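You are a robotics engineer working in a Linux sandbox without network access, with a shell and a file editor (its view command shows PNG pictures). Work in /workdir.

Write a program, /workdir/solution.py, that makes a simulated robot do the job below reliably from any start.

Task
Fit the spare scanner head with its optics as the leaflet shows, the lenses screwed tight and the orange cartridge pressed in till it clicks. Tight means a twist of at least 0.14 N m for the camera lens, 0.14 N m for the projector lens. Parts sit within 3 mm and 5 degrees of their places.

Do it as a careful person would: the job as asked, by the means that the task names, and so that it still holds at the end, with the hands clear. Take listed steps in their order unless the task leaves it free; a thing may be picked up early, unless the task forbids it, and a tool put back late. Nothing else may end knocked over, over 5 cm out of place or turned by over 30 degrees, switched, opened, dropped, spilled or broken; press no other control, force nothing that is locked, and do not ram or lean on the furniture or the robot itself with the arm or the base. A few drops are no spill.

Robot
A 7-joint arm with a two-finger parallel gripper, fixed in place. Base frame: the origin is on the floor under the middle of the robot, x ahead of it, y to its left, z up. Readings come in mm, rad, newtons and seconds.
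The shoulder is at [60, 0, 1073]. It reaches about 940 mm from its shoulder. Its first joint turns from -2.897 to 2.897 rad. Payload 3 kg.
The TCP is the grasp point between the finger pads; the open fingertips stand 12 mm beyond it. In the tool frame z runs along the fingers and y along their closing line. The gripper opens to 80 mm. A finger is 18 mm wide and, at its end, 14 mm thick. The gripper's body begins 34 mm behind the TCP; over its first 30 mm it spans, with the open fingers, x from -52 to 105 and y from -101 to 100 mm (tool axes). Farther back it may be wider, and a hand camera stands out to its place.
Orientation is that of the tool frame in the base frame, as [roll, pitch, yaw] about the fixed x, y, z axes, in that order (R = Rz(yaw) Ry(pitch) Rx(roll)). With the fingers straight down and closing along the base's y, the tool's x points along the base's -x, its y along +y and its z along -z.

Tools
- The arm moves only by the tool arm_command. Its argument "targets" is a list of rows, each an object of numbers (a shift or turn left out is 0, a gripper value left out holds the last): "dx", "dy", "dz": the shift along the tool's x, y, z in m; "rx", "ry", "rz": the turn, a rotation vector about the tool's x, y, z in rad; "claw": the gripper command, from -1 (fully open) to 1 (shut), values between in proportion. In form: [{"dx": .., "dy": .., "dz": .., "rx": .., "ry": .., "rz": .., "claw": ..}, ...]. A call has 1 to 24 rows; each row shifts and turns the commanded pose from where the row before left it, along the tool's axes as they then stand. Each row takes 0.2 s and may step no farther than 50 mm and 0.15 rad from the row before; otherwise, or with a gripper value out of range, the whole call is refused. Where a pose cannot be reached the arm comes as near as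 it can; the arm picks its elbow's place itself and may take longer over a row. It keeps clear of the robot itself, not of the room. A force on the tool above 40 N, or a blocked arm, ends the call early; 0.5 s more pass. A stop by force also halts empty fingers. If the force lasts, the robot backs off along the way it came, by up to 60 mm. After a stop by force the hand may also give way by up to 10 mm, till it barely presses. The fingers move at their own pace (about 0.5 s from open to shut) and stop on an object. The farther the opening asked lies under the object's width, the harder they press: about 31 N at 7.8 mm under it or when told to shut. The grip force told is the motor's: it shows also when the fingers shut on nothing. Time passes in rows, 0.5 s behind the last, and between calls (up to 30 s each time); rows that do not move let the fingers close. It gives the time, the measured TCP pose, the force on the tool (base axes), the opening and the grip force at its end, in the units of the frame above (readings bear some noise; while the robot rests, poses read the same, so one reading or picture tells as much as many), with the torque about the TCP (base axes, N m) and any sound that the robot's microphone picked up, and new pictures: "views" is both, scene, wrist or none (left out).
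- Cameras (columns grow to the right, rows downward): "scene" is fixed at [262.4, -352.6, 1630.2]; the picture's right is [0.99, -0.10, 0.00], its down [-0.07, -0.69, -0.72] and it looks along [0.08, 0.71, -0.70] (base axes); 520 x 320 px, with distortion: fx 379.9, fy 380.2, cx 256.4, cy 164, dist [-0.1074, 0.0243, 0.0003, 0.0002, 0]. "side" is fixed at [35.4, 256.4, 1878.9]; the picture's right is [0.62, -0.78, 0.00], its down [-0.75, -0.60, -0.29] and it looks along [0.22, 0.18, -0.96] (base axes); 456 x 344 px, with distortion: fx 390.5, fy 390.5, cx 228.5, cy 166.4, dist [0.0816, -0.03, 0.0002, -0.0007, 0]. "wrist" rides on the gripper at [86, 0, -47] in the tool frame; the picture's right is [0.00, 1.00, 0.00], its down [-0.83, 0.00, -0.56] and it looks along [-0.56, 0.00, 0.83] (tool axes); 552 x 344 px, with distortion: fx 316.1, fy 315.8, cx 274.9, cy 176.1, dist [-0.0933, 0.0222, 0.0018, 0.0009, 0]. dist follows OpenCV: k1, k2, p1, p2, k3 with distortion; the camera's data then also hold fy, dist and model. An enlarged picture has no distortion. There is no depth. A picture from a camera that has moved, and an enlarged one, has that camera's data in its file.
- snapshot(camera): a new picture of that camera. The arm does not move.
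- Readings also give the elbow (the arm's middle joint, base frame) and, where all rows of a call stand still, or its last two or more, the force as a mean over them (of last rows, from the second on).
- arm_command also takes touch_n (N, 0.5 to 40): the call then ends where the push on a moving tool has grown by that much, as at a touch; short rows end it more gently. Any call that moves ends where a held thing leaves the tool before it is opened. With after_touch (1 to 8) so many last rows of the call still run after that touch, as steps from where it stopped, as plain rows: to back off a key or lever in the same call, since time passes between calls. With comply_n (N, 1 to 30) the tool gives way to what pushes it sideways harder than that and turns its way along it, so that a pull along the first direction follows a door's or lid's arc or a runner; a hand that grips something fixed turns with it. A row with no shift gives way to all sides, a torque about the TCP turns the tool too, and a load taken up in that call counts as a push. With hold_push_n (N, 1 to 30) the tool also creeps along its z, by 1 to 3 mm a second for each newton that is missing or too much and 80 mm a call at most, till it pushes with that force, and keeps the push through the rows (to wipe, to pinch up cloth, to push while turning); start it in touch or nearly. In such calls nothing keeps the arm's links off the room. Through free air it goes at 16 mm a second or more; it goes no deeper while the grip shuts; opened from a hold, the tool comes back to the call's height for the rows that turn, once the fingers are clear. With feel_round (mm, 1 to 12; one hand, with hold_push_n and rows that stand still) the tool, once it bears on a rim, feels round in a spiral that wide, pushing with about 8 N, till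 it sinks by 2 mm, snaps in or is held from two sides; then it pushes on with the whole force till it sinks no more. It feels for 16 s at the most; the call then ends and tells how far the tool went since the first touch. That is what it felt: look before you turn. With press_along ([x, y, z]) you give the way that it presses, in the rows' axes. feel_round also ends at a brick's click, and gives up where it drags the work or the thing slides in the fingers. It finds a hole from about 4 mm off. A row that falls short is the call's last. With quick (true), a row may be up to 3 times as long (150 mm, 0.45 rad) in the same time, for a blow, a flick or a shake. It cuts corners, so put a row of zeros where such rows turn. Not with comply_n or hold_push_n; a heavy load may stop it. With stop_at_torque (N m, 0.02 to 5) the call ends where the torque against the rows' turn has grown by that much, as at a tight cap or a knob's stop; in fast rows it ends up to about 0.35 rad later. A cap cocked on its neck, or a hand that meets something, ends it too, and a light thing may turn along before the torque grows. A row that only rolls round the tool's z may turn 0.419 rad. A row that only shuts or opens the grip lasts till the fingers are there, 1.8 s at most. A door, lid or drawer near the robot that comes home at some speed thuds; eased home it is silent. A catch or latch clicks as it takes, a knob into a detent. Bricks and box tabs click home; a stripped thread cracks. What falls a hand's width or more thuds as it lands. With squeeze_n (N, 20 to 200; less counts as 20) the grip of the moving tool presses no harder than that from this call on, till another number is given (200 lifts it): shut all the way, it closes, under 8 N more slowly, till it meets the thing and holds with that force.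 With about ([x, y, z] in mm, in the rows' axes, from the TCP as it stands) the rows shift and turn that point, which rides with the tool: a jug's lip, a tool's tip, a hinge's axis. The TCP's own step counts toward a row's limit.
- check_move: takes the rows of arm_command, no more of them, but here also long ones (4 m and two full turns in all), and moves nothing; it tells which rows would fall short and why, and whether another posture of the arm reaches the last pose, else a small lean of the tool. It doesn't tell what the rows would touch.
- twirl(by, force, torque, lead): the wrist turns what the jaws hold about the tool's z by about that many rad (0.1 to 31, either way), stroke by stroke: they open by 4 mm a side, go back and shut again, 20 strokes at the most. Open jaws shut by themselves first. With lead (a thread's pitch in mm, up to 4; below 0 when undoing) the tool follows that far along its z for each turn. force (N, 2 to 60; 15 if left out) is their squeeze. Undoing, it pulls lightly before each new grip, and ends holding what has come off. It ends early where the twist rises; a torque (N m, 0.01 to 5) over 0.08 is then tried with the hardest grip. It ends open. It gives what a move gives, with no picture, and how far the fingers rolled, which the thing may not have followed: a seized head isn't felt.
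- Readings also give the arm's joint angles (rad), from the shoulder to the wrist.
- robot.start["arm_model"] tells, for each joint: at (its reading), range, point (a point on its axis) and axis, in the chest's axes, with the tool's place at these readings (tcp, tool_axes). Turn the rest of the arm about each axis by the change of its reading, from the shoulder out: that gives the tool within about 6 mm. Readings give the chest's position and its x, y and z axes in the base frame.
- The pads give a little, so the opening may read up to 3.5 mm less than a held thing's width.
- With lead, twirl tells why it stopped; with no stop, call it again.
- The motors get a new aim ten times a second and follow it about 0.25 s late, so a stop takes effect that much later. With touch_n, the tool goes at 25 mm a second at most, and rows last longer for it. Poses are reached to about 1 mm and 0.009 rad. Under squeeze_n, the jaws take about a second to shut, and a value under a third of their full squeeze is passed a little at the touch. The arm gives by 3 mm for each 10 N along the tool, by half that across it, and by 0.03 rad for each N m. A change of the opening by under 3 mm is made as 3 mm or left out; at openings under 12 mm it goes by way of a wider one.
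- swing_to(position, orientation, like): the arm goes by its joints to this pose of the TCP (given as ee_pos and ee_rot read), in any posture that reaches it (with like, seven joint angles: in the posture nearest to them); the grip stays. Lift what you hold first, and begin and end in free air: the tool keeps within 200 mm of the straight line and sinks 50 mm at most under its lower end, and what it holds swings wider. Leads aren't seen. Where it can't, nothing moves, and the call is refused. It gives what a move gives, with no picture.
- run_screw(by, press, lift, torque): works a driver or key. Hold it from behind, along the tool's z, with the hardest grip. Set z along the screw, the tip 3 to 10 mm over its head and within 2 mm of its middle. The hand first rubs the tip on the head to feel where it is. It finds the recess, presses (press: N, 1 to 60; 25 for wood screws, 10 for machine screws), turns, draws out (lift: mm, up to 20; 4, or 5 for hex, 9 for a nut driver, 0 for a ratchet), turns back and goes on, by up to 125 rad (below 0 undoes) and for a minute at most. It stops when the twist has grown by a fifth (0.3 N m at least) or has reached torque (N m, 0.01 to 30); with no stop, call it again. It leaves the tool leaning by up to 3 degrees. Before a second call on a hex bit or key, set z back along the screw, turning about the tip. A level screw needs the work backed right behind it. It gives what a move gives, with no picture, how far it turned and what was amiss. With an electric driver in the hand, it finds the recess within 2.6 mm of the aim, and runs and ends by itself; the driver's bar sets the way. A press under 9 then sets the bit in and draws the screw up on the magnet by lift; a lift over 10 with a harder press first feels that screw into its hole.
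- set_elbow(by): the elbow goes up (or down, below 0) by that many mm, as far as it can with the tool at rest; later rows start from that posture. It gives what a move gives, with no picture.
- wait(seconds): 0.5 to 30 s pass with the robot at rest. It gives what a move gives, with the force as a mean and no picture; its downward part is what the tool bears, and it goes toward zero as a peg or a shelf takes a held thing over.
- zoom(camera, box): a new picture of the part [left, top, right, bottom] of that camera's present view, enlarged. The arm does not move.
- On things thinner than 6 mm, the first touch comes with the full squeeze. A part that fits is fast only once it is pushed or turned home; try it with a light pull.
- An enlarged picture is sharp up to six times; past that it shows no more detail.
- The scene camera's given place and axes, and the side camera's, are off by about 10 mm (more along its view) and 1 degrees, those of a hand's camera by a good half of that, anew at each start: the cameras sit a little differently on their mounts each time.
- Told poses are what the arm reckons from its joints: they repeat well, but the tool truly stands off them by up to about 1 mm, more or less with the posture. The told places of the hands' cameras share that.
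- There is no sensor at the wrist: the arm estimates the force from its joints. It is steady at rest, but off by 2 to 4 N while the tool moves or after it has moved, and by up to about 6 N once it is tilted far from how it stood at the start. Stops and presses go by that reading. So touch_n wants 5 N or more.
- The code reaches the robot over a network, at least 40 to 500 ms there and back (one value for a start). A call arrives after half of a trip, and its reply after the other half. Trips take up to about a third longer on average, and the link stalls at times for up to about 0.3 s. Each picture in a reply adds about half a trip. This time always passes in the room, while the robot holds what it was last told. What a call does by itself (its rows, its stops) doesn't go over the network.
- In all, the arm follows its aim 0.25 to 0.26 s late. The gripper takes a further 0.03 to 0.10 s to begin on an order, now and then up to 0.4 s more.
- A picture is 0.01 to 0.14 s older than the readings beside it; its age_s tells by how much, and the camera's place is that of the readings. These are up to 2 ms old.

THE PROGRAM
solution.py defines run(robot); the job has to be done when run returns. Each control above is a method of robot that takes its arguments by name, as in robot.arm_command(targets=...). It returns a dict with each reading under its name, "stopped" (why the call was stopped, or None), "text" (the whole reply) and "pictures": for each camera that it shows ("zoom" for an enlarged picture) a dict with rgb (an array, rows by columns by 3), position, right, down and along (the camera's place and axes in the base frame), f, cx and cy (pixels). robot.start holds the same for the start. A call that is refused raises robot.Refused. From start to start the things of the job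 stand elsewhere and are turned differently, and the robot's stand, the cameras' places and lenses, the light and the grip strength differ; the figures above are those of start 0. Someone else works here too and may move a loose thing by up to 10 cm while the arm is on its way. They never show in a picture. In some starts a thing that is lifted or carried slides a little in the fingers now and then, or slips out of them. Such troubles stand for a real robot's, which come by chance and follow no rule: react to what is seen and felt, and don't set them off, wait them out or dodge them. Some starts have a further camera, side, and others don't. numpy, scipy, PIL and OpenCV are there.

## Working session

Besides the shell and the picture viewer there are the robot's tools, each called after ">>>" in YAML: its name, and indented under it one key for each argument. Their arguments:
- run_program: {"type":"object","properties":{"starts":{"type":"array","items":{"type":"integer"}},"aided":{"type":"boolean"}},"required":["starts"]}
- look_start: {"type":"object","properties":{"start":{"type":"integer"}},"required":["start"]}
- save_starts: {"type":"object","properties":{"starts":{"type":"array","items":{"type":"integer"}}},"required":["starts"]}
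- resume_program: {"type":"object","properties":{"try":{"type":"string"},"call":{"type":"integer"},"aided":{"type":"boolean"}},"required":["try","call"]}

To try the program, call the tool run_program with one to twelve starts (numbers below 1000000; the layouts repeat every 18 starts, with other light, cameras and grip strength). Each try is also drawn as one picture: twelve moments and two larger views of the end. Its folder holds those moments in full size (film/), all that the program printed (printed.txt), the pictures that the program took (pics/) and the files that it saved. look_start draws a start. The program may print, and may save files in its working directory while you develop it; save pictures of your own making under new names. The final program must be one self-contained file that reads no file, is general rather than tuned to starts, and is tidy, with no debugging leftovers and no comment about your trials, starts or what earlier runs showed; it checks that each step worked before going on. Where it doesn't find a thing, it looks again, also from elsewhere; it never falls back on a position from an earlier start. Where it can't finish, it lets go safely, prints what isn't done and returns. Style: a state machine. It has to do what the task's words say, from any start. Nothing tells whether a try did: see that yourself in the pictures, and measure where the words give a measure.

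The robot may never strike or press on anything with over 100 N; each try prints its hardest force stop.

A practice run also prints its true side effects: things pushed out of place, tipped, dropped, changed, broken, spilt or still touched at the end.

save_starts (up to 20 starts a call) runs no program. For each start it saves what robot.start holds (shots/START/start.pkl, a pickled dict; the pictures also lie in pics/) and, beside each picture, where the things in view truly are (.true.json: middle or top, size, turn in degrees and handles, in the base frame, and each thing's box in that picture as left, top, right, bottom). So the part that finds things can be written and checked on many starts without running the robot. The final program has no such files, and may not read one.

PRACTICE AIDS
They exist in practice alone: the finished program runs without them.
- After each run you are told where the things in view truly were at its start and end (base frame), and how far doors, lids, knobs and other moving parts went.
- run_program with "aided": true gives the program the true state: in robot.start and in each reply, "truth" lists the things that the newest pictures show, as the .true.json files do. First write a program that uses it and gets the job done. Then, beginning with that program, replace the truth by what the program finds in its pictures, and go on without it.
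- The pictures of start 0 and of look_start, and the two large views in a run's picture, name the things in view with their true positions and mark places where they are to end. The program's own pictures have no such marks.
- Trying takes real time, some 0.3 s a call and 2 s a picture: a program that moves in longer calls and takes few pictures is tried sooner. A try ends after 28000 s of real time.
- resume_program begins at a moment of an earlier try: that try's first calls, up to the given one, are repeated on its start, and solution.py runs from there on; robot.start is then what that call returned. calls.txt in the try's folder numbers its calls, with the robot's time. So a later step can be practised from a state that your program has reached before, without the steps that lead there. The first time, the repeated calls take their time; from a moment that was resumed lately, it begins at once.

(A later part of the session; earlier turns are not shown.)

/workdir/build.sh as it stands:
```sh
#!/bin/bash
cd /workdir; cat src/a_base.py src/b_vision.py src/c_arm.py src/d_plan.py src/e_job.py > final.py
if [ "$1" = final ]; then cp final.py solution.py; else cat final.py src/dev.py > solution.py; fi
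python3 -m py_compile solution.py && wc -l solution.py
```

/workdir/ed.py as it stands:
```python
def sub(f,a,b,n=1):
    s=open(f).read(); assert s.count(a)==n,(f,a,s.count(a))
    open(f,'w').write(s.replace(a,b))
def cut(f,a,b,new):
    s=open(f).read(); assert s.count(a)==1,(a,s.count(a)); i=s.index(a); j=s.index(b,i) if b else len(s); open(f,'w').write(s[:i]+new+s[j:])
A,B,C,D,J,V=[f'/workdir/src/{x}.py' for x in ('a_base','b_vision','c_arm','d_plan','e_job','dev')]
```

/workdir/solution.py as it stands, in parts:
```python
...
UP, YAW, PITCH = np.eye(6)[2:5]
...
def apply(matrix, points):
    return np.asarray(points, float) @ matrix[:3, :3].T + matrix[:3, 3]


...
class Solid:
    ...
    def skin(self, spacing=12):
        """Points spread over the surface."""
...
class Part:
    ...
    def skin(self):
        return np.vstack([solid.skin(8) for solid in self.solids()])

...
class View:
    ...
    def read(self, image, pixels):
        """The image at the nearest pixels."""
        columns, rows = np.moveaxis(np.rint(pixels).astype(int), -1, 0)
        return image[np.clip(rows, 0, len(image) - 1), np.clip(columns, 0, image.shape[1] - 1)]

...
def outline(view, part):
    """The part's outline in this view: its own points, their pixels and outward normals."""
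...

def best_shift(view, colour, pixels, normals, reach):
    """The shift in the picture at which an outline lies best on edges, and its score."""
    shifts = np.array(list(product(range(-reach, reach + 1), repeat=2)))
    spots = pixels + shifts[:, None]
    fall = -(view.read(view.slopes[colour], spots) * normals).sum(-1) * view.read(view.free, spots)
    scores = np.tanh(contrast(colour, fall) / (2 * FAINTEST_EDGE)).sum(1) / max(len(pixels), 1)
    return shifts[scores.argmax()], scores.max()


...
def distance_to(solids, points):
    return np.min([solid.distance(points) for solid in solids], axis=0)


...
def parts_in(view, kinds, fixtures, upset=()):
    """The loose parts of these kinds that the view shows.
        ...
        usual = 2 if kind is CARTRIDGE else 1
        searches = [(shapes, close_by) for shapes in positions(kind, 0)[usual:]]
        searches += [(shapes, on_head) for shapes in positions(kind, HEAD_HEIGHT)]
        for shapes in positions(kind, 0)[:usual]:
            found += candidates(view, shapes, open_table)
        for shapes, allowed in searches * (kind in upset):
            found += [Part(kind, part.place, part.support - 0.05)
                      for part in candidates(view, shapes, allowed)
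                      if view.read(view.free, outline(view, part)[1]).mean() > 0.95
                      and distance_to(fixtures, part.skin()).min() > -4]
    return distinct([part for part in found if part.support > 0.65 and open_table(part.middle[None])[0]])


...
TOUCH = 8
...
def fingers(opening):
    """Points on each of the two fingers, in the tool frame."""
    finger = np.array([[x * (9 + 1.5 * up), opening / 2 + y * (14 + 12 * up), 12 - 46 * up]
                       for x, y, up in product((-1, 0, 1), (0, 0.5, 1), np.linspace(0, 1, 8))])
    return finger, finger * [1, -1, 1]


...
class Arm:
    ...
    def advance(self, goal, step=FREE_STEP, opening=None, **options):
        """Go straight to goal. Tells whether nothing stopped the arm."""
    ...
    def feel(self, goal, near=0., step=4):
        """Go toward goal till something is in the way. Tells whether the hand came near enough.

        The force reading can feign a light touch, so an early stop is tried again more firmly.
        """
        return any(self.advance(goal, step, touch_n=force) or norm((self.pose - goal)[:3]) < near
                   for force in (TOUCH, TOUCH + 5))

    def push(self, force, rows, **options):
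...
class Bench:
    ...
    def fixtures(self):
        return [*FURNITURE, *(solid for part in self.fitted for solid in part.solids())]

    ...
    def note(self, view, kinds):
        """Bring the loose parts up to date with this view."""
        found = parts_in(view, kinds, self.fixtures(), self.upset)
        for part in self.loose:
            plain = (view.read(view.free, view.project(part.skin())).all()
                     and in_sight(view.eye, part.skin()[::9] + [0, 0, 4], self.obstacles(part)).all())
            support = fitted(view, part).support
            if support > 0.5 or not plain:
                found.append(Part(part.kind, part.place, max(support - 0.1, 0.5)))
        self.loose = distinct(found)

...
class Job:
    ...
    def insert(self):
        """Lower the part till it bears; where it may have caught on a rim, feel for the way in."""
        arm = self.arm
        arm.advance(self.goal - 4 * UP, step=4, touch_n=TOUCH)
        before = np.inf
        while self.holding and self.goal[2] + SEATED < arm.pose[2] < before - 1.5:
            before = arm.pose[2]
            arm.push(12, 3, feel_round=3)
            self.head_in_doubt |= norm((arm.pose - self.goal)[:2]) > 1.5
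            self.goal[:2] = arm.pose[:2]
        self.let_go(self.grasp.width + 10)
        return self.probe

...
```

```bash
cd /workdir && python3 - <<'EOF'
from ed import *
sub(D,'''        found = parts_in(view, kinds, self.fixtures(), self.upset)
        for part in self.loose:
''','''        found = parts_in(view, kinds, self.fixtures(), self.upset)
        for part in found:
            if view.shown(part) < 0.8:      # a part that is cut off is easily taken for another
                part.support = 0.35
        for part in self.loose:
''')
sub(D,'max(support - 0.1, 0.5)','max(support - 0.1, 0.3)')
sub(D,'view.shown(part)','share_shown(view, part)')
sub(B,'''def best_shift(view''','''def share_shown(view, part):
    """How much of the outline is in the picture and not behind the fingers."""
    return view.read(view.free, outline(view, part)[1]).mean()


def best_shift(view''')
sub(B,'''                      if view.read(view.free, outline(view, part)[1]).mean() > 0.95
                      and distance_to(fixtures, part.skin()).min() > -4]''','''                      if share_shown(view, part) > 0.95 and distance_to(fixtures, part.skin()).min() > -4]''')
sub(C,'''        return any(self.advance(goal, step, touch_n=force) or norm((self.pose - goal)[:3]) < near
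                   for force in (TOUCH, TOUCH + 5))
''','''        for force in (TOUCH, TOUCH + 5):
            if self.advance(goal, step, touch_n=force) or norm((self.pose - goal)[:3]) < near:
                return True
            if "force" not in self.reply["stopped"]:
                break
        return False
''')
sub(J,'arm.advance(self.goal - 4 * UP, step=4, touch_n=TOUCH)','arm.advance(self.goal - 4 * UP, step=2.5, touch_n=TOUCH)')
EOF
cat > src/x6.py <<'EOF'

LEAF=[None]
def watch(name):
    f=getattr(Job,name)
    def g(self):
        try: return f(self)
        finally:
            if self.outline is not None:
                for cam in self.arm.robot.start['pictures']:
                    t=[t for t in self.arm.robot.robot.snapshot(camera=cam).get('truth',[]) if t['name']=='leaflet']
                    if t:
                        c=np.array(t[0]['centre'],float)
                        if LEAF[0] is None or norm(c-LEAF[0])>0.7:
                            print('leaflet',apply(inv(self.arm.bench),c),'after',name,'step',len(self.bench.fitted),'call',self.arm.robot.n); LEAF[0]=c
                        break
    g.__name__=name; setattr(Job,name,g)
for _n in 'survey choose take set_down bring insert probe screw press next_step'.split(): watch(_n)
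EOF
./build.sh; cat src/x6.py >> solution.py; python3 -m py_compile solution.py
```

```text
1616 solution.py
```

>>> run_program:
  starts: [202,183,195,178,200]
  aided: true

```text
start 202: the program ran to its end; ended at 980 s after 573 calls; force stops 0; side effects: none; picture: runs/039_start202/film.png
truly, at the start (base frame, mm): blue filter middle [96.0, 702.0, 749.0], turned -145.0 degrees; lens hood middle [553.0, 277.0, 754.0], turned 32.0 degrees; blue filter middle [94.0, 422.0, 749.0], turned -127.0 degrees; lens hood middle [639.0, 169.0, 754.0], turned 105.0 degrees; blue filter middle [112.0, 483.0, 749.0], turned -15.0 degrees; lens hood middle [511.0, 149.0, 754.0], turned -32.0 degrees; yellow lens guard middle [272.0, 360.0, 752.0], turned -43.0 degrees; camera lens middle [145.0, 546.0, 765.0], turned -164.0 degrees; projector lens middle [6.0, 741.0, 765.0], turned 114.0 degrees; camera lens middle [68.0, 623.0, 765.0], turned 74.0 degrees; drying cartridge middle [441.0, 231.0, 751.0], turned -150.0 degrees; leaflet middle [442.0, 534.0, 958.0], turned -45.0 degrees; spare scanner head middle [343.0, 435.0, 773.0], turned -45.0 degrees
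truly, at the end (base frame, mm): blue filter middle [389.0, 389.0, 804.0], turned -140.0 degrees; lens hood middle [325.0, 452.0, 839.0], turned -9.0 degrees; lens hood middle [388.0, 389.0, 839.0], turned 105.0 degrees; blue filter middle [325.0, 453.0, 804.0], turned -15.0 degrees; lens hood middle [261.0, 516.0, 839.0], turned -32.0 degrees; yellow lens guard middle [325.0, 453.0, 807.0], turned -45.0 degrees; camera lens middle [261.0, 516.0, 820.0], turned -96.0 degrees; projector lens middle [325.0, 452.0, 820.0], turned -177.0 degrees; camera lens middle [389.0, 389.0, 820.0], turned 142.0 degrees; drying cartridge middle [434.0, 343.0, 814.0], turned 64.0 degrees; leaflet middle [442.0, 534.0, 958.0], turned -45.0 degrees; spare scanner head middle [343.0, 435.0, 773.0], turned -45.0 degrees
leaflet [140.26   0.36 217.9 ] after survey step 0 call 39
The head is fitted.
real 631 cpu 57 15:06:11

start 183: the program ran to its end; ended at 989 s after 713 calls; force stops 0; side effects: none; picture: runs/039_start183/film.png
truly, at the start (base frame, mm): blue filter middle [678.0, 237.0, 749.0], turned -121.0 degrees; lens hood middle [471.0, -375.0, 754.0], turned -115.0 degrees; blue filter middle [516.0, 402.0, 749.0], turned 135.0 degrees; lens hood middle [445.0, -248.0, 754.0], turned 39.0 degrees; blue filter middle [553.0, 297.0, 749.0], turned 169.0 degrees; lens hood middle [567.0, -300.0, 754.0], turned 94.0 degrees; yellow lens guard middle [426.0, -21.0, 752.0], turned -81.0 degrees; camera lens middle [389.0, 325.0, 765.0], turned -132.0 degrees; projector lens middle [460.0, 196.0, 765.0], turned -118.0 degrees; camera lens middle [444.0, 420.0, 765.0], turned 132.0 degrees; drying cartridge middle [647.0, -320.0, 751.0], turned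 -65.0 degrees
truly, at the end (base frame, mm): blue filter middle [550.0, -100.0, 804.0], turned 150.0 degrees; lens hood middle [549.0, -10.0, 839.0], turned -115.0 degrees; lens hood middle [549.0, 80.0, 839.0], turned 40.0 degrees; lens hood middle [550.0, -100.0, 839.0], turned 62.0 degrees; yellow lens guard middle [550.0, -10.0, 807.0], turned -90.0 degrees; camera lens middle [549.0, 80.0, 820.0], turned -64.0 degrees; projector lens middle [550.0, -10.0, 820.0], turned -44.0 degrees; camera lens middle [550.0, -100.0, 820.0], turned -159.0 degrees; drying cartridge middle [550.0, -165.0, 814.0], turned -1.0 degrees; leaflet middle [691.0, -35.0, 958.0], turned -90.0 degrees; spare scanner head middle [550.0, -35.0, 773.0], turned -90.0 degrees
leaflet [140.96  -0.06 217.5 ] after survey step 0 call 39
bring: the arm was stopped: stopped in row 7: the held thing left the tool; the commanded pose is now the measured one
bring: the arm was stopped: stopped in row 4: the held thing left the tool; the commanded pose is now the measured one
take: the guard did not come along
The head is fitted.
real 892 cpu 192 15:06:02

start 195: the program ran to its end; ended at 994 s after 689 calls; force stops 0; side effects: none; picture: runs/039_start195/film.png
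truly, at the start (base frame, mm): blue filter middle [551.0, 211.0, 749.0], turned -45.0 degrees; lens hood middle [486.0, -446.0, 754.0], turned 125.0 degrees; blue filter middle [471.0, 131.0, 749.0], turned 146.0 degrees; lens hood middle [599.0, -384.0, 754.0], turned 30.0 degrees; blue filter middle [483.0, 214.0, 749.0], turned -91.0 degrees; lens hood middle [450.0, -331.0, 754.0], turned -152.0 degrees; yellow lens guard middle [426.0, -151.0, 752.0], turned -94.0 degrees; camera lens middle [552.0, 91.0, 765.0], turned 139.0 degrees; projector lens middle [689.0, 176.0, 765.0], turned -35.0 degrees; camera lens middle [448.0, 33.0, 765.0], turned -28.0 degrees; drying cartridge middle [665.0, -442.0, 751.0], turned -83.0 degrees; leaflet middle [690.0, -135.0, 958.0], turned -90.0 degrees; spare scanner head middle [550.0, -135.0, 773.0], turned -90.0 degrees
truly, at the end (base frame, mm): blue filter middle [550.0, -201.0, 804.0], turned -22.0 degrees; lens hood middle [550.0, -111.0, 839.0], turned 125.0 degrees; blue filter middle [550.0, -20.0, 804.0], turned 133.0 degrees; lens hood middle [549.0, -201.0, 839.0], turned -53.0 degrees; blue filter middle [550.0, -110.0, 804.0], turned -101.0 degrees; lens hood middle [551.0, -21.0, 839.0], turned -152.0 degrees; yellow lens guard middle [550.0, -111.0, 807.0], turned -90.0 degrees; camera lens middle [550.0, -200.0, 820.0], turned -180.0 degrees; projector lens middle [550.0, -110.0, 820.0], turned 80.0 degrees; camera lens middle [550.0, -20.0, 820.0], turned 35.0 degrees; drying cartridge middle [550.0, -265.0, 814.0], turned -13.0 degrees; leaflet middle [690.0, -135.0, 958.0], turned -90.0 degrees; spare scanner head middle [550.0, -135.0, 773.0], turned -90.0 degrees
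leaflet [140.41   0.79 217.7 ] after survey step 0 call 39
bring: the arm was stopped: stopped in row 5: the held thing left the tool; the commanded pose is now the measured one
bring: the arm was stopped: stopped in row 3: the held thing left the tool; the commanded pose is now the measured one
bring: the arm was stopped: stopped in row 5: the held thing left the tool; the commanded pose is now the measured one
The head is fitted.
real 825 cpu 146 15:06:02

start 178: the program ran to its end; ended at 813 s after 620 calls; force stops 0; side effects: none; picture: runs/039_start178/film.png
truly, at the start (base frame, mm): blue filter middle [229.0, -294.0, 749.0], turned 135.0 degrees; lens hood middle [208.0, -599.0, 754.0], turned -129.0 degrees; blue filter middle [407.0, -213.0, 749.0], turned -102.0 degrees; lens hood middle [140.0, -473.0, 754.0], turned -169.0 degrees; blue filter middle [494.0, -185.0, 749.0], turned 26.0 degrees; lens hood middle [179.0, -781.0, 754.0], turned -4.0 degrees; yellow lens guard middle [285.0, -336.0, 752.0], turned -140.0 degrees; camera lens middle [544.0, -233.0, 765.0], turned -121.0 degrees; projector lens middle [678.0, -248.0, 765.0], turned 120.0 degrees; camera lens middle [674.0, -96.0, 765.0], turned 125.0 degrees; drying cartridge middle [263.0, -660.0, 751.0], turned 129.0 degrees; leaflet middle [464.0, -513.0, 958.0], turned -135.0 degrees; spare scanner head middle [364.0, -414.0, 773.0], turned -135.0 degrees
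truly, at the end (base frame, mm): lens hood middle [382.0, -396.0, 839.0], turned 176.0 degrees; lens hood middle [445.0, -332.0, 839.0], turned -168.0 degrees; blue filter middle [318.0, -460.0, 804.0], turned 31.0 degrees; lens hood middle [318.0, -459.0, 839.0], turned 1.0 degrees; yellow lens guard middle [383.0, -396.0, 807.0], turned -135.0 degrees; camera lens middle [445.0, -332.0, 820.0], turned -53.0 degrees; projector lens middle [382.0, -396.0, 820.0], turned -171.0 degrees; camera lens middle [318.0, -460.0, 820.0], turned -166.0 degrees; drying cartridge middle [272.0, -506.0, 814.0], turned -42.0 degrees; leaflet middle [464.0, -514.0, 958.0], turned -135.0 degrees; spare scanner head middle [364.0, -414.0, 773.0], turned -135.0 degrees
leaflet [140.06   1.13 216.8 ] after survey step 0 call 39
leaflet [140.77   0.42 216.8 ] after insert step 6 call 356
The head is fitted.
real 583 cpu 68 15:06:02

start 200: the program ran to its end; ended at 927 s after 611 calls; force stops 0; side effects: none; picture: runs/039_start200/film.png
truly, at the start (base frame, mm): blue filter middle [378.0, 682.0, 749.0], turned -11.0 degrees; lens hood middle [682.0, 348.0, 754.0], turned -41.0 degrees; blue filter middle [202.0, 659.0, 749.0], turned -112.0 degrees; lens hood middle [597.0, 301.0, 754.0], turned 20.0 degrees; blue filter middle [367.0, 770.0, 749.0], turned -110.0 degrees; lens hood middle [640.0, 208.0, 754.0], turned -61.0 degrees; yellow lens guard middle [440.0, 397.0, 752.0], turned -46.0 degrees; camera lens middle [284.0, 505.0, 765.0], turned 122.0 degrees; projector lens middle [112.0, 707.0, 765.0], turned 141.0 degrees; camera lens middle [265.0, 730.0, 765.0], turned -2.0 degrees; drying cartridge middle [808.0, 227.0, 751.0], turned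 106.0 degrees; spare scanner head middle [484.0, 506.0, 773.0], turned -45.0 degrees; leaflet middle [584.0, 605.0, 958.0], turned -45.0 degrees
truly, at the end (base frame, mm): lens hood middle [530.0, 460.0, 839.0], turned -96.0 degrees; lens hood middle [403.0, 587.0, 839.0], turned 11.0 degrees; lens hood middle [466.0, 523.0, 839.0], turned -61.0 degrees; yellow lens guard middle [467.0, 523.0, 807.0], turned -45.0 degrees; camera lens middle [403.0, 586.0, 820.0], turned -164.0 degrees; projector lens middle [466.0, 523.0, 820.0], turned -150.0 degrees; camera lens middle [530.0, 460.0, 820.0], turned 67.0 degrees; drying cartridge middle [576.0, 414.0, 814.0], turned 94.0 degrees; leaflet middle [584.0, 605.0, 958.0], turned -45.0 degrees; spare scanner head middle [484.0, 505.0, 773.0], turned -45.0 degrees
leaflet [141.18  -1.66 218.3 ] after survey step 0 call 39
The head is fitted.
real 634 cpu 62 15:06:02
```

```bash
cd /workdir && for r in 037_start183 038_start202 038_start195 039_start178 039_start202; do echo "-- $r"; awk '/^== /{on=($4==6 && ($2=="insert"||$2=="probe"||$2=="next_step"||$2=="retake"))} on' runs/$r/trace.txt | grep -v -E "check|^==" | cut -c1-105 | head -7; done
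```

```text
-- 037_start183
  #424 t612 n21 [-1.3 -19.8 84.3 | 1.572 -0.001 0.084] F[1.2, -0.7, -1.3] Tz0.31 w11.6 q7 -1.94 {'touch_n
  #425 t613 n1 [-1.5 -19.9 84.7 | 1.572 -0.002 0.086] F[1.1, -0.6, 0.3] Tz0.33 w21.4 q7 -1.94   
  #427 t614 n2 [-1.5 -19.6 150.9 | 1.570 -0.002 0.086] F[1.5, 1.1, -0.2] Tz-0.02 w21.4 q7 -1.79   
  #428 t615 n1 [-1.3 -19.6 150.5 | 1.572 -0.000 0.072] F[1.4, 0.0, -0.2] Tz0.06 w21.4 q7 -1.78   
  #429 t616 n1 [-1.3 -19.6 150.6 | 1.572 -0.000 0.072] F[1.2, -0.1, -0.2] Tz0.06 w0.0 q7 -1.78   
  #430 t620 n17 [-0.8 -19.9 91.4 | 1.571 0.006 0.079] F[0.8, -0.9, 0.6] Tz0.16 w0.0 q7 -1.90 {'touch_n': 
  #431 t621 n3 [-2.0 -19.7 150.8 | 1.572 0.007 0.081] F[2.8, 0.1, 0.9] Tz-0.02 w0.0 q7 -1.77   
-- 038_start202
  #341 t639 n21 [-1.7 -20.2 112.7 | 1.570 -0.002 0.082] F[-1.0, 0.0, -1.9] Tz-0.14 w11.5 q7 -1.36 {'touch
  #342 t660 n3 [-0.1 -19.7 81.3 | 1.582 -0.007 0.025] F[-5.8, 3.7, 6.2] Tz-0.34 w11.5 q7 -1.38 {'hold_pus
  #343 t662 n1 [-0.3 -19.7 81.1 | 1.581 -0.007 0.023] F[-1.0, -0.5, -0.9] Tz-0.15 w21.6 q7 -1.38   
  #345 t664 n2 [-1.9 -22.4 147.9 | 1.582 0.000 0.023] F[-2.1, 0.4, -0.7] Tz-0.06 w21.6 q7 -1.39   
  #346 t665 n1 [1.4 -19.7 150.8 | 1.572 -0.004 0.079] F[-1.9, -0.3, -0.4] Tz-0.06 w21.6 q7 -1.36   
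  #347 t667 n1 [1.2 -19.7 150.6 | 1.572 -0.004 0.079] F[-2.0, -0.4, -0.3] Tz-0.06 w0.0 q7 -1.36   
  #348 t671 n17 [-0.1 -19.1 91.4 | 1.573 0.001 0.084] F[-1.6, 0.8, 0.3] Tz0.02 w0.0 q7 -1.31 {'touch_n': 
-- 038_start195
  #373 t682 n21 [-0.7 -21.1 113.7 | 1.572 -0.004 0.075] F[-1.3, -0.4, 1.8] Tz0.02 w11.5 q7 -2.07 {'touch_
  #374 t687 n3 [0.1 -19.4 81.6 | 1.570 -0.012 0.039] F[-1.4, -0.6, -0.5] Tz0.07 w11.5 q7 -2.09 {'hold_pus
  #375 t688 n1 [0.1 -19.3 81.7 | 1.570 -0.012 0.039] F[-0.4, -0.3, -0.1] Tz0.05 w21.8 q7 -2.09   
  #377 t689 n2 [-0.6 -18.5 149.8 | 1.570 -0.010 0.039] F[-0.9, 0.3, 0.3] Tz0.0 w21.8 q7 -1.99   
  #378 t690 n1 [-0.2 -19.8 150.7 | 1.570 -0.002 0.082] F[-1.2, 0.0, 1.6] Tz-0.21 w21.8 q7 -2.01   
  #379 t691 n1 [-0.2 -19.7 150.7 | 1.570 -0.002 0.082] F[-1.2, 0.0, 1.5] Tz-0.2 w0.0 q7 -2.01   
  #380 t695 n17 [0.5 -19.7 91.5 | 1.570 -0.002 0.082] F[-2.3, 1.4, 4.3] Tz0.02 w0.0 q7 -2.09 {'touch_n': 
-- 039_start178
  #354 t536 n24 [-1.2 -20.6 112.4 | 1.571 0.002 0.079] F[-0.3, -0.5, -0.6] Tz0.08 w11.5 q7 -1.77 {'touch_
  #355 t540 n3 [0.5 -19.4 82.0 | 1.567 -0.009 0.049] F[-1.4, 0.4, 1.4] Tz0.1 w11.5 q7 -1.77 {'hold_push_n
  #356 t541 n1 [0.5 -19.4 81.9 | 1.567 -0.009 0.049] F[-0.6, -0.2, 0.7] Tz0.12 w21.6 q7 -1.77   
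  #358 t542 n2 [-0.1 -19.1 150.7 | 1.567 -0.009 0.053] F[0.9, -1.7, 0.9] Tz0.06 w21.6 q7 -1.77   
  #359 t543 n1 [0.9 -19.4 151.1 | 1.567 0.005 0.082] F[0.5, -2.3, 1.6] Tz0.09 w21.6 q7 -1.76   
  #360 t544 n1 [1.2 -19.5 151.2 | 1.567 0.005 0.082] F[0.7, -2.5, 1.6] Tz0.1 w0.0 q7 -1.76   
  #361 t548 n17 [0.7 -19.5 91.4 | 1.575 0.000 0.082] F[0.3, -1.0, 1.5] Tz0.04 w0.0 q7 -1.77 {'touch_n': 8
-- 039_start202
  #356 t690 n24 [-2.1 -20.4 101.5 | 1.568 -0.004 0.079] F[-1.6, 0.7, -1.0] Tz0.07 w11.5 q7 -1.36 {'touch_
  #357 t693 n9 [-1.6 -19.4 83.4 | 1.568 -0.002 0.076] F[-1.4, 1.0, 0.4] Tz0.02 w11.5 q7 -1.36 {'touch_n':
  #358 t694 n1 [-1.5 -19.4 83.5 | 1.568 -0.002 0.076] F[-1.2, 0.9, 0.9] Tz0.0 w22.4 q7 -1.36   
  #360 t697 n2 [-2.1 -19.5 150.9 | 1.569 -0.002 0.076] F[-0.4, -0.1, -0.3] Tz-0.05 w22.4 q7 -1.36   
  #361 t698 n1 [-2.4 -20.4 151.0 | 1.576 0.002 0.085] F[-0.5, 0.2, 0.0] Tz0.0 w22.4 q7 -1.36   
  #362 t699 n1 [-2.4 -20.3 151.0 | 1.576 0.004 0.085] F[-0.5, 0.0, -0.1] Tz0.0 w0.0 q7 -1.36   
  #363 t704 n17 [-1.9 -20.4 91.1 | 1.568 0.004 0.083] F[-1.9, 0.6, 1.8] Tz0.05 w0.0 q7 -1.33 {'touch_n': 
```

```bash
cd /workdir && ./build.sh
```

```text
1616 solution.py
```

>>> run_program:
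  starts: [204,205,206,207,208,209,210,211,212,213,214,215]

```text
start 204: the program ran to its end; ended at 2067 s after 708 calls; force stops 0; side effects: none; picture: runs/040_start204/film.png
truly, at the start (base frame, mm): blue filter middle [378.0, 577.0, 749.0], turned -114.0 degrees; lens hood middle [864.0, 371.0, 754.0], turned -24.0 degrees; blue filter middle [277.0, 605.0, 749.0], turned -143.0 degrees; lens hood middle [648.0, 210.0, 754.0], turned -1.0 degrees; blue filter middle [185.0, 653.0, 749.0], turned 177.0 degrees; lens hood middle [802.0, 191.0, 754.0], turned 61.0 degrees; yellow lens guard middle [521.0, 384.0, 752.0], turned 128.0 degrees; camera lens middle [171.0, 731.0, 765.0], turned 60.0 degrees; projector lens middle [439.0, 749.0, 765.0], turned -54.0 degrees; camera lens middle [273.0, 697.0, 765.0], turned 5.0 degrees; drying cartridge middle [797.0, 306.0, 751.0], turned 84.0 degrees; spare scanner head middle [590.0, 470.0, 773.0], turned -45.0 degrees; leaflet middle [690.0, 570.0, 958.0], turned -45.0 degrees
truly, at the end (base frame, mm): blue filter middle [573.0, 488.0, 804.0], turned -113.0 degrees; lens hood middle [637.0, 425.0, 839.0], turned -53.0 degrees; blue filter middle [509.0, 552.0, 804.0], turned -143.0 degrees; lens hood middle [509.0, 552.0, 839.0], turned -1.0 degrees; blue filter middle [637.0, 425.0, 804.0], turned 177.0 degrees; lens hood middle [573.0, 488.0, 839.0], turned 62.0 degrees; yellow lens guard middle [573.0, 488.0, 807.0], turned 135.0 degrees; camera lens middle [636.0, 424.0, 820.0], turned 129.0 degrees; projector lens middle [573.0, 488.0, 820.0], turned 178.0 degrees; camera lens middle [509.0, 552.0, 820.0], turned 74.0 degrees; drying cartridge middle [682.0, 378.0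, 814.0], turned 13.0 degrees; leaflet middle [690.0, 570.0, 958.0], turned -45.0 degrees; spare scanner head middle [590.0, 470.0, 773.0], turned -45.0 degrees
take: the projector lens did not come along
bring: the arm was stopped: stopped in row 5: the held thing left the tool; the commanded pose is now the measured one
The head is fitted.
real 2945 cpu 905 15:23:22

start 205: the program ran to its end; ended at 823 s after 502 calls; force stops 0; side effects: none; picture: runs/040_start205/film.png
truly, at the start (base frame, mm): blue filter middle [244.0, 552.0, 749.0], turned 97.0 degrees; lens hood middle [683.0, 271.0, 754.0], turned -177.0 degrees; blue filter middle [285.0, 680.0, 749.0], turned 69.0 degrees; lens hood middle [460.0, 226.0, 754.0], turned -20.0 degrees; blue filter middle [71.0, 656.0, 749.0], turned -106.0 degrees; lens hood middle [533.0, 185.0, 754.0], turned 133.0 degrees; yellow lens guard middle [319.0, 397.0, 752.0], turned -43.0 degrees; camera lens middle [204.0, 627.0, 765.0], turned -154.0 degrees; projector lens middle [188.0, 767.0, 765.0], turned -97.0 degrees; camera lens middle [121.0, 598.0, 765.0], turned -104.0 degrees; drying cartridge middle [277.0, 329.0, 751.0], turned -45.0 degrees
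truly, at the end (base frame, mm): blue filter middle [331.0, 516.0, 804.0], turned 149.0 degrees; lens hood middle [460.0, 389.0, 839.0], turned 165.0 degrees; blue filter middle [459.0, 389.0, 804.0], turned 105.0 degrees; lens hood middle [332.0, 516.0, 839.0], turned -6.0 degrees; blue filter middle [396.0, 452.0, 804.0], turned -137.0 degrees; lens hood middle [396.0, 453.0, 839.0], turned 133.0 degrees; yellow lens guard middle [396.0, 452.0, 807.0], turned -44.0 degrees; camera lens middle [459.0, 389.0, 820.0], turned -108.0 degrees; projector lens middle [395.0, 452.0, 820.0], turned -29.0 degrees; camera lens middle [331.0, 515.0, 820.0], turned -34.0 degrees; drying cartridge middle [506.0, 343.0, 814.0], turned 112.0 degrees; leaflet middle [515.0, 535.0, 958.0], turned -45.0 degrees; spare scanner head middle [413.0, 435.0, 773.0], turned -45.0 degrees
The head is fitted.
real 1457 cpu 69 15:22:22

start 206: the program ran to its end; ended at 955 s after 567 calls; force stops 0; side effects: none; picture: runs/040_start206/film.png
truly, at the start (base frame, mm): blue filter middle [356.0, 712.0, 749.0], turned -19.0 degrees; lens hood middle [592.0, 249.0, 754.0], turned 122.0 degrees; blue filter middle [310.0, 666.0, 749.0], turned -66.0 degrees; lens hood middle [858.0, 272.0, 754.0], turned 141.0 degrees; blue filter middle [279.0, 612.0, 749.0], turned 18.0 degrees; lens hood middle [684.0, 177.0, 754.0], turned -168.0 degrees; yellow lens guard middle [466.0, 383.0, 752.0], turned -42.0 degrees; camera lens middle [303.0, 491.0, 765.0], turned 138.0 degrees; projector lens middle [374.0, 631.0, 765.0], turned 95.0 degrees; camera lens middle [217.0, 700.0, 765.0], turned 106.0 degrees; drying cartridge middle [632.0, 122.0, 751.0], turned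 27.0 degrees; leaflet middle [619.0, 570.0, 958.0], turned -45.0 degrees; spare scanner head middle [520.0, 470.0, 773.0], turned -45.0 degrees
truly, at the end (base frame, mm): blue filter middle [566.0, 424.0, 804.0], turned 44.0 degrees; lens hood middle [439.0, 551.0, 839.0], turned 122.0 degrees; blue filter middle [502.0, 488.0, 804.0], turned -43.0 degrees; lens hood middle [565.0, 425.0, 839.0], turned 141.0 degrees; blue filter middle [438.0, 552.0, 804.0], turned 5.0 degrees; lens hood middle [502.0, 488.0, 839.0], turned -168.0 degrees; yellow lens guard middle [502.0, 488.0, 807.0], turned -45.0 degrees; camera lens middle [438.0, 551.0, 820.0], turned -153.0 degrees; projector lens middle [502.0, 488.0, 820.0], turned -154.0 degrees; camera lens middle [565.0, 424.0, 820.0], turned -177.0 degrees; drying cartridge middle [611.0, 378.0, 814.0], turned 123.0 degrees; leaflet middle [619.0, 570.0, 958.0], turned -45.0 degrees; spare scanner head middle [520.0, 470.0, 773.0], turned -45.0 degrees
take: the cartridge did not come along
The head is fitted.
real 1432 cpu 68 15:23:21

start 207: the program ran to its end; ended at 713 s after 484 calls; force stops 0; side effects: none; picture: runs/040_start207/film.png
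truly, at the start (base frame, mm): blue filter middle [178.0, 744.0, 749.0], turned 160.0 degrees; lens hood middle [509.0, 270.0, 754.0], turned 137.0 degrees; blue filter middle [224.0, 513.0, 749.0], turned 128.0 degrees; lens hood middle [618.0, 112.0, 754.0], turned -16.0 degrees; blue filter middle [119.0, 680.0, 749.0], turned -76.0 degrees; lens hood middle [640.0, 309.0, 754.0], turned 7.0 degrees; yellow lens guard middle [386.0, 384.0, 752.0], turned -40.0 degrees; camera lens middle [330.0, 749.0, 765.0], turned 63.0 degrees; projector lens middle [272.0, 680.0, 765.0], turned 66.0 degrees; camera lens middle [178.0, 627.0, 765.0], turned -126.0 degrees; drying cartridge middle [540.0, 163.0, 751.0], turned 117.0 degrees; spare scanner head middle [449.0, 470.0, 773.0], turned -45.0 degrees; leaflet middle [548.0, 570.0, 958.0], turned -45.0 degrees
truly, at the end (base frame, mm): blue filter middle [495.0, 424.0, 804.0], turned 173.0 degrees; lens hood middle [367.0, 552.0, 839.0], turned 137.0 degrees; blue filter middle [367.0, 552.0, 804.0], turned 128.0 degrees; lens hood middle [432.0, 488.0, 839.0], turned -16.0 degrees; blue filter middle [432.0, 488.0, 804.0], turned -43.0 degrees; lens hood middle [495.0, 424.0, 839.0], turned -43.0 degrees; yellow lens guard middle [432.0, 488.0, 807.0], turned -45.0 degrees; camera lens middle [495.0, 424.0, 820.0], turned 137.0 degrees; projector lens middle [431.0, 488.0, 820.0], turned 140.0 degrees; camera lens middle [368.0, 551.0, 820.0], turned -57.0 degrees; drying cartridge middle [541.0, 378.0, 814.0], turned 53.0 degrees; leaflet middle [548.0, 570.0, 958.0], turned -45.0 degrees; spare scanner head middle [449.0, 470.0, 773.0], turned -45.0 degrees
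The head is fitted.
real 1205 cpu 59 15:22:25

start 208: the program ran to its end; ended at 916 s after 543 calls; force stops 0; side effects: none; picture: runs/040_start208/film.png
truly, at the start (base frame, mm): blue filter middle [418.0, 615.0, 749.0], turned -74.0 degrees; lens hood middle [832.0, 313.0, 754.0], turned 124.0 degrees; blue filter middle [390.0, 486.0, 749.0], turned 44.0 degrees; lens hood middle [751.0, 262.0, 754.0], turned -20.0 degrees; blue filter middle [284.0, 719.0, 749.0], turned -160.0 degrees; lens hood middle [635.0, 197.0, 754.0], turned -173.0 degrees; yellow lens guard middle [456.0, 330.0, 752.0], turned -45.0 degrees; camera lens middle [329.0, 449.0, 765.0], turned 60.0 degrees; projector lens middle [372.0, 664.0, 765.0], turned 3.0 degrees; camera lens middle [313.0, 596.0, 765.0], turned 3.0 degrees; drying cartridge middle [718.0, 126.0, 751.0], turned -27.0 degrees; leaflet middle [654.0, 534.0, 958.0], turned -45.0 degrees; spare scanner head middle [555.0, 435.0, 773.0], turned -45.0 degrees
truly, at the end (base frame, mm): blue filter middle [538.0, 453.0, 804.0], turned -34.0 degrees; lens hood middle [601.0, 389.0, 839.0], turned 129.0 degrees; blue filter middle [474.0, 516.0, 804.0], turned 45.0 degrees; lens hood middle [538.0, 452.0, 839.0], turned -56.0 degrees; blue filter middle [601.0, 389.0, 804.0], turned -146.0 degrees; lens hood middle [473.0, 517.0, 839.0], turned -173.0 degrees; yellow lens guard middle [538.0, 453.0, 807.0], turned -45.0 degrees; camera lens middle [474.0, 516.0, 820.0], turned 129.0 degrees; projector lens middle [537.0, 452.0, 820.0], turned 80.0 degrees; camera lens middle [601.0, 389.0, 820.0], turned 72.0 degrees; drying cartridge middle [647.0, 343.0, 814.0], turned 41.0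 degrees; leaflet middle [654.0, 534.0, 958.0], turned -45.0 degrees; spare scanner head middle [555.0, 435.0, 773.0], turned -45.0 degrees
bring: the arm was stopped: stopped in row 3: the held thing left the tool; the commanded pose is now the measured one
bring: the arm was stopped: stopped in row 3: the held thing left the tool; the commanded pose is now the measured one
The head is fitted.
real 1441 cpu 177 15:24:15

start 209: the program ran to its end; ended at 770 s after 512 calls; force stops 0; side effects: none; picture: runs/040_start209/film.png
truly, at the start (base frame, mm): blue filter middle [256.0, 612.0, 749.0], turned -159.0 degrees; lens hood middle [627.0, 331.0, 754.0], turned 125.0 degrees; blue filter middle [142.0, 796.0, 749.0], turned 133.0 degrees; lens hood middle [744.0, 340.0, 754.0], turned 77.0 degrees; blue filter middle [203.0, 671.0, 749.0], turned -95.0 degrees; lens hood middle [669.0, 191.0, 754.0], turned -159.0 degrees; yellow lens guard middle [406.0, 327.0, 752.0], turned 132.0 degrees; camera lens middle [358.0, 750.0, 765.0], turned 90.0 degrees; projector lens middle [148.0, 586.0, 765.0], turned -137.0 degrees; camera lens middle [292.0, 463.0, 765.0], turned 6.0 degrees; drying cartridge middle [708.0, 249.0, 751.0], turned -32.0 degrees; leaflet middle [548.0, 570.0, 958.0], turned -45.0 degrees; spare scanner head middle [449.0, 470.0, 773.0], turned -45.0 degrees
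truly, at the end (base frame, mm): blue filter middle [367.0, 552.0, 804.0], turned -127.0 degrees; lens hood middle [431.0, 488.0, 839.0], turned 65.0 degrees; blue filter middle [495.0, 424.0, 804.0], turned 133.0 degrees; lens hood middle [495.0, 425.0, 839.0], turned 68.0 degrees; blue filter middle [431.0, 488.0, 804.0], turned -95.0 degrees; lens hood middle [368.0, 552.0, 839.0], turned -159.0 degrees; yellow lens guard middle [431.0, 488.0, 807.0], turned 135.0 degrees; camera lens middle [495.0, 424.0, 820.0], turned 82.0 degrees; projector lens middle [431.0, 488.0, 820.0], turned -68.0 degrees; camera lens middle [367.0, 551.0, 820.0], turned 75.0 degrees; drying cartridge middle [541.0, 378.0, 814.0], turned 59.0 degrees; leaflet middle [548.0, 570.0, 958.0], turned -45.0 degrees; spare scanner head middle [449.0, 470.0, 773.0], turned -45.0 degrees
The head is fitted.
real 1223 cpu 60 15:24:22

start 210: the program ran to its end; ended at 764 s after 457 calls; force stops 0; side effects: none; picture: runs/040_start210/film.png
truly, at the start (base frame, mm): blue filter middle [122.0, 586.0, 749.0], turned 161.0 degrees; lens hood middle [530.0, 195.0, 754.0], turned -140.0 degrees; blue filter middle [148.0, 644.0, 749.0], turned 39.0 degrees; lens hood middle [748.0, 145.0, 754.0], turned 24.0 degrees; blue filter middle [203.0, 586.0, 749.0], turned -154.0 degrees; lens hood middle [698.0, 297.0, 754.0], turned 98.0 degrees; yellow lens guard middle [401.0, 351.0, 752.0], turned -44.0 degrees; camera lens middle [296.0, 583.0, 765.0], turned 4.0 degrees; projector lens middle [268.0, 497.0, 765.0], turned -106.0 degrees; camera lens middle [311.0, 721.0, 765.0], turned 122.0 degrees; drying cartridge middle [345.0, 319.0, 751.0], turned 155.0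 degrees; leaflet middle [584.0, 534.0, 958.0], turned -45.0 degrees; spare scanner head middle [484.0, 435.0, 773.0], turned -45.0 degrees
truly, at the end (base frame, mm): blue filter middle [403.0, 516.0, 804.0], turned 162.0 degrees; lens hood middle [403.0, 516.0, 839.0], turned -140.0 degrees; blue filter middle [531.0, 389.0, 804.0], turned 39.0 degrees; lens hood middle [467.0, 452.0, 839.0], turned 24.0 degrees; blue filter middle [467.0, 452.0, 804.0], turned -169.0 degrees; lens hood middle [531.0, 389.0, 839.0], turned 89.0 degrees; yellow lens guard middle [467.0, 453.0, 807.0], turned -45.0 degrees; camera lens middle [403.0, 516.0, 820.0], turned 73.0 degrees; projector lens middle [466.0, 452.0, 820.0], turned -37.0 degrees; camera lens middle [530.0, 389.0, 820.0], turned -156.0 degrees; drying cartridge middle [576.0, 343.0, 814.0], turned 148.0 degrees; leaflet middle [584.0, 534.0, 958.0], turned -45.0 degrees; spare scanner head middle [484.0, 435.0, 773.0], turned -45.0 degrees
The head is fitted.
real 1265 cpu 58 15:22:25

start 211: the program ran to its end; ended at 801 s after 508 calls; force stops 1, the hardest at 40 N; side effects: none; picture: runs/040_start211/film.png
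truly, at the start (base frame, mm): blue filter middle [349.0, 511.0, 749.0], turned 134.0 degrees; lens hood middle [812.0, 287.0, 754.0], turned -83.0 degrees; blue filter middle [386.0, 572.0, 749.0], turned 106.0 degrees; lens hood middle [726.0, 206.0, 754.0], turned -127.0 degrees; blue filter middle [364.0, 643.0, 749.0], turned 44.0 degrees; lens hood middle [735.0, 103.0, 754.0], turned 141.0 degrees; yellow lens guard middle [472.0, 272.0, 752.0], turned 151.0 degrees; camera lens middle [306.0, 407.0, 765.0], turned 4.0 degrees; projector lens middle [264.0, 531.0, 765.0], turned 17.0 degrees; camera lens middle [145.0, 662.0, 765.0], turned -28.0 degrees; drying cartridge middle [577.0, 132.0, 751.0], turned 153.0 degrees
truly, at the end (base frame, mm): blue filter middle [439.0, 481.0, 804.0], turned 179.0 degrees; lens hood middle [566.0, 354.0, 839.0], turned -1.0 degrees; blue filter middle [502.0, 418.0, 804.0], turned 166.0 degrees; lens hood middle [502.0, 418.0, 839.0], turned -127.0 degrees; blue filter middle [566.0, 354.0, 804.0], turned 62.0 degrees; lens hood middle [438.0, 481.0, 839.0], turned 140.0 degrees; yellow lens guard middle [502.0, 417.0, 807.0], turned 135.0 degrees; camera lens middle [438.0, 481.0, 820.0], turned 73.0 degrees; projector lens middle [502.0, 417.0, 820.0], turned 85.0 degrees; camera lens middle [566.0, 354.0, 820.0], turned 41.0 degrees; drying cartridge middle [612.0, 308.0, 814.0], turned 52.0 degrees; leaflet middle [619.0, 499.0, 958.0], turned -45.0 degrees; spare scanner head middle [520.0, 399.0, 773.0], turned -45.0 degrees
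The head is fitted.
real 1284 cpu 57 15:23:05

start 212: the program ran to its end; ended at 885 s after 546 calls; force stops 0; side effects: none; picture: runs/040_start212/film.png
truly, at the start (base frame, mm): blue filter middle [424.0, 651.0, 749.0], turned 164.0 degrees; lens hood middle [594.0, 211.0, 754.0], turned -100.0 degrees; blue filter middle [391.0, 808.0, 749.0], turned -130.0 degrees; lens hood middle [840.0, 271.0, 754.0], turned -40.0 degrees; blue filter middle [312.0, 701.0, 749.0], turned -41.0 degrees; lens hood middle [649.0, 138.0, 754.0], turned 178.0 degrees; yellow lens guard middle [435.0, 333.0, 752.0], turned -44.0 degrees; camera lens middle [298.0, 567.0, 765.0], turned 98.0 degrees; projector lens middle [265.0, 761.0, 765.0], turned -29.0 degrees; camera lens middle [170.0, 629.0, 765.0], turned 17.0 degrees; drying cartridge middle [521.0, 350.0, 751.0], turned -75.0 degrees; leaflet middle [654.0, 534.0, 958.0], turned -45.0 degrees; spare scanner head middle [555.0, 435.0, 773.0], turned -45.0 degrees
truly, at the end (base frame, mm): blue filter middle [537.0, 453.0, 804.0], turned 151.0 degrees; lens hood middle [474.0, 516.0, 839.0], turned -100.0 degrees; blue filter middle [601.0, 389.0, 804.0], turned 128.0 degrees; lens hood middle [602.0, 389.0, 839.0], turned -35.0 degrees; blue filter middle [474.0, 516.0, 804.0], turned -73.0 degrees; lens hood middle [538.0, 452.0, 839.0], turned 177.0 degrees; yellow lens guard middle [538.0, 453.0, 807.0], turned -45.0 degrees; camera lens middle [474.0, 516.0, 820.0], turned 166.0 degrees; projector lens middle [537.0, 452.0, 820.0], turned 40.0 degrees; camera lens middle [601.0, 389.0, 820.0], turned 86.0 degrees; drying cartridge middle [647.0, 343.0, 814.0], turned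 50.0 degrees; leaflet middle [654.0, 534.0, 958.0], turned -45.0 degrees; spare scanner head middle [555.0, 435.0, 773.0], turned -45.0 degrees
The head is fitted.
real 1473 cpu 83 15:22:23

start 213: the program ran to its end; ended at 973 s after 523 calls; force stops 0; side effects: none; picture: runs/040_start213/film.png
truly, at the start (base frame, mm): blue filter middle [551.0, 211.0, 749.0], turned -45.0 degrees; lens hood middle [486.0, -446.0, 754.0], turned 125.0 degrees; blue filter middle [471.0, 131.0, 749.0], turned 146.0 degrees; lens hood middle [599.0, -384.0, 754.0], turned 30.0 degrees; blue filter middle [483.0, 215.0, 749.0], turned -91.0 degrees; lens hood middle [450.0, -330.0, 754.0], turned -152.0 degrees; yellow lens guard middle [427.0, -151.0, 752.0], turned -94.0 degrees; camera lens middle [552.0, 91.0, 765.0], turned 139.0 degrees; projector lens middle [689.0, 177.0, 765.0], turned -35.0 degrees; camera lens middle [448.0, 34.0, 765.0], turned -28.0 degrees; drying cartridge middle [666.0, -441.0, 751.0], turned -83.0 degrees; leaflet middle [691.0, -135.0, 958.0], turned -90.0 degrees; spare scanner head middle [550.0, -135.0, 773.0], turned -90.0 degrees
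truly, at the end (base frame, mm): blue filter middle [550.0, -200.0, 804.0], turned -27.0 degrees; lens hood middle [549.0, -110.0, 839.0], turned 125.0 degrees; blue filter middle [550.0, -20.0, 804.0], turned 133.0 degrees; lens hood middle [550.0, -200.0, 839.0], turned -53.0 degrees; blue filter middle [550.0, -111.0, 804.0], turned -100.0 degrees; lens hood middle [550.0, -20.0, 839.0], turned -152.0 degrees; yellow lens guard middle [550.0, -111.0, 807.0], turned -90.0 degrees; camera lens middle [550.0, -200.0, 820.0], turned 180.0 degrees; projector lens middle [550.0, -110.0, 820.0], turned 79.0 degrees; camera lens middle [550.0, -20.0, 820.0], turned 41.0 degrees; drying cartridge middle [550.0, -265.0, 814.0], turned -24.0 degrees; leaflet middle [691.0, -135.0, 958.0], turned -90.0 degrees; spare scanner head middle [550.0, -135.0, 773.0], turned -90.0 degrees
take: the guard did not come along
The head is fitted.
real 1398 cpu 67 15:24:09

start 214: the program ran to its end; ended at 840 s after 503 calls; force stops 0; side effects: none; picture: runs/040_start214/film.png
truly, at the start (base frame, mm): blue filter middle [229.0, -294.0, 749.0], turned 135.0 degrees; lens hood middle [208.0, -599.0, 754.0], turned -129.0 degrees; blue filter middle [407.0, -213.0, 749.0], turned -102.0 degrees; lens hood middle [140.0, -473.0, 754.0], turned -169.0 degrees; blue filter middle [494.0, -185.0, 749.0], turned 26.0 degrees; lens hood middle [179.0, -781.0, 754.0], turned -4.0 degrees; yellow lens guard middle [285.0, -336.0, 752.0], turned -140.0 degrees; camera lens middle [544.0, -233.0, 765.0], turned -121.0 degrees; projector lens middle [678.0, -248.0, 765.0], turned 120.0 degrees; camera lens middle [674.0, -96.0, 765.0], turned 125.0 degrees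; drying cartridge middle [263.0, -660.0, 751.0], turned 129.0 degrees; leaflet middle [464.0, -513.0, 958.0], turned -135.0 degrees; spare scanner head middle [364.0, -414.0, 773.0], turned -135.0 degrees
truly, at the end (base frame, mm): lens hood middle [382.0, -396.0, 839.0], turned 177.0 degrees; blue filter middle [382.0, -396.0, 804.0], turned -102.0 degrees; lens hood middle [446.0, -332.0, 839.0], turned -168.0 degrees; blue filter middle [318.0, -460.0, 804.0], turned 31.0 degrees; lens hood middle [319.0, -460.0, 839.0], turned 1.0 degrees; yellow lens guard middle [381.0, -396.0, 807.0], turned -135.0 degrees; camera lens middle [445.0, -332.0, 820.0], turned -53.0 degrees; projector lens middle [382.0, -396.0, 820.0], turned -171.0 degrees; camera lens middle [318.0, -460.0, 820.0], turned -167.0 degrees; drying cartridge middle [272.0, -506.0, 814.0], turned -20.0 degrees; leaflet middle [464.0, -513.0, 958.0], turned -135.0 degrees; spare scanner head middle [364.0, -413.0, 773.0], turned -135.0 degrees
The head is fitted.
real 1301 cpu 62 15:23:08

start 215: the program ran to its end; ended at 1008 s after 524 calls; force stops 0; side effects: none; picture: runs/040_start215/film.png
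truly, at the start (base frame, mm): blue filter middle [462.0, 291.0, 749.0], turned 17.0 degrees; lens hood middle [630.0, -185.0, 754.0], turned 46.0 degrees; blue filter middle [754.0, 362.0, 749.0], turned -88.0 degrees; lens hood middle [719.0, -306.0, 754.0], turned 34.0 degrees; blue filter middle [579.0, 325.0, 749.0], turned -56.0 degrees; lens hood middle [496.0, -294.0, 754.0], turned 139.0 degrees; yellow lens guard middle [457.0, 52.0, 752.0], turned -92.0 degrees; camera lens middle [711.0, 461.0, 765.0], turned 118.0 degrees; projector lens middle [556.0, 437.0, 765.0], turned -144.0 degrees; camera lens middle [466.0, 517.0, 765.0], turned 60.0 degrees; drying cartridge middle [511.0, -188.0, 751.0], turned 14.0 degrees; spare scanner head middle [600.0, 65.0, 773.0], turned -90.0 degrees
truly, at the end (base frame, mm): blue filter middle [599.0, 180.0, 804.0], turned 17.0 degrees; lens hood middle [600.0, 90.0, 839.0], turned -13.0 degrees; blue filter middle [600.0, 0.0, 804.0], turned -180.0 degrees; lens hood middle [600.0, 0.0, 839.0], turned 34.0 degrees; blue filter middle [600.0, 90.0, 804.0], turned -24.0 degrees; lens hood middle [599.0, 180.0, 839.0], turned 139.0 degrees; yellow lens guard middle [600.0, 91.0, 807.0], turned -90.0 degrees; camera lens middle [600.0, 0.0, 820.0], turned -173.0 degrees; projector lens middle [599.0, 90.0, 820.0], turned -74.0 degrees; camera lens middle [599.0, 180.0, 820.0], turned 129.0 degrees; drying cartridge middle [600.0, -65.0, 814.0], turned -24.0 degrees; leaflet middle [745.0, 69.0, 958.0], turned -90.0 degrees; spare scanner head middle [600.0, 65.0, 773.0], turned -90.0 degrees
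The head is fitted.
real 1451 cpu 73 15:24:17
```

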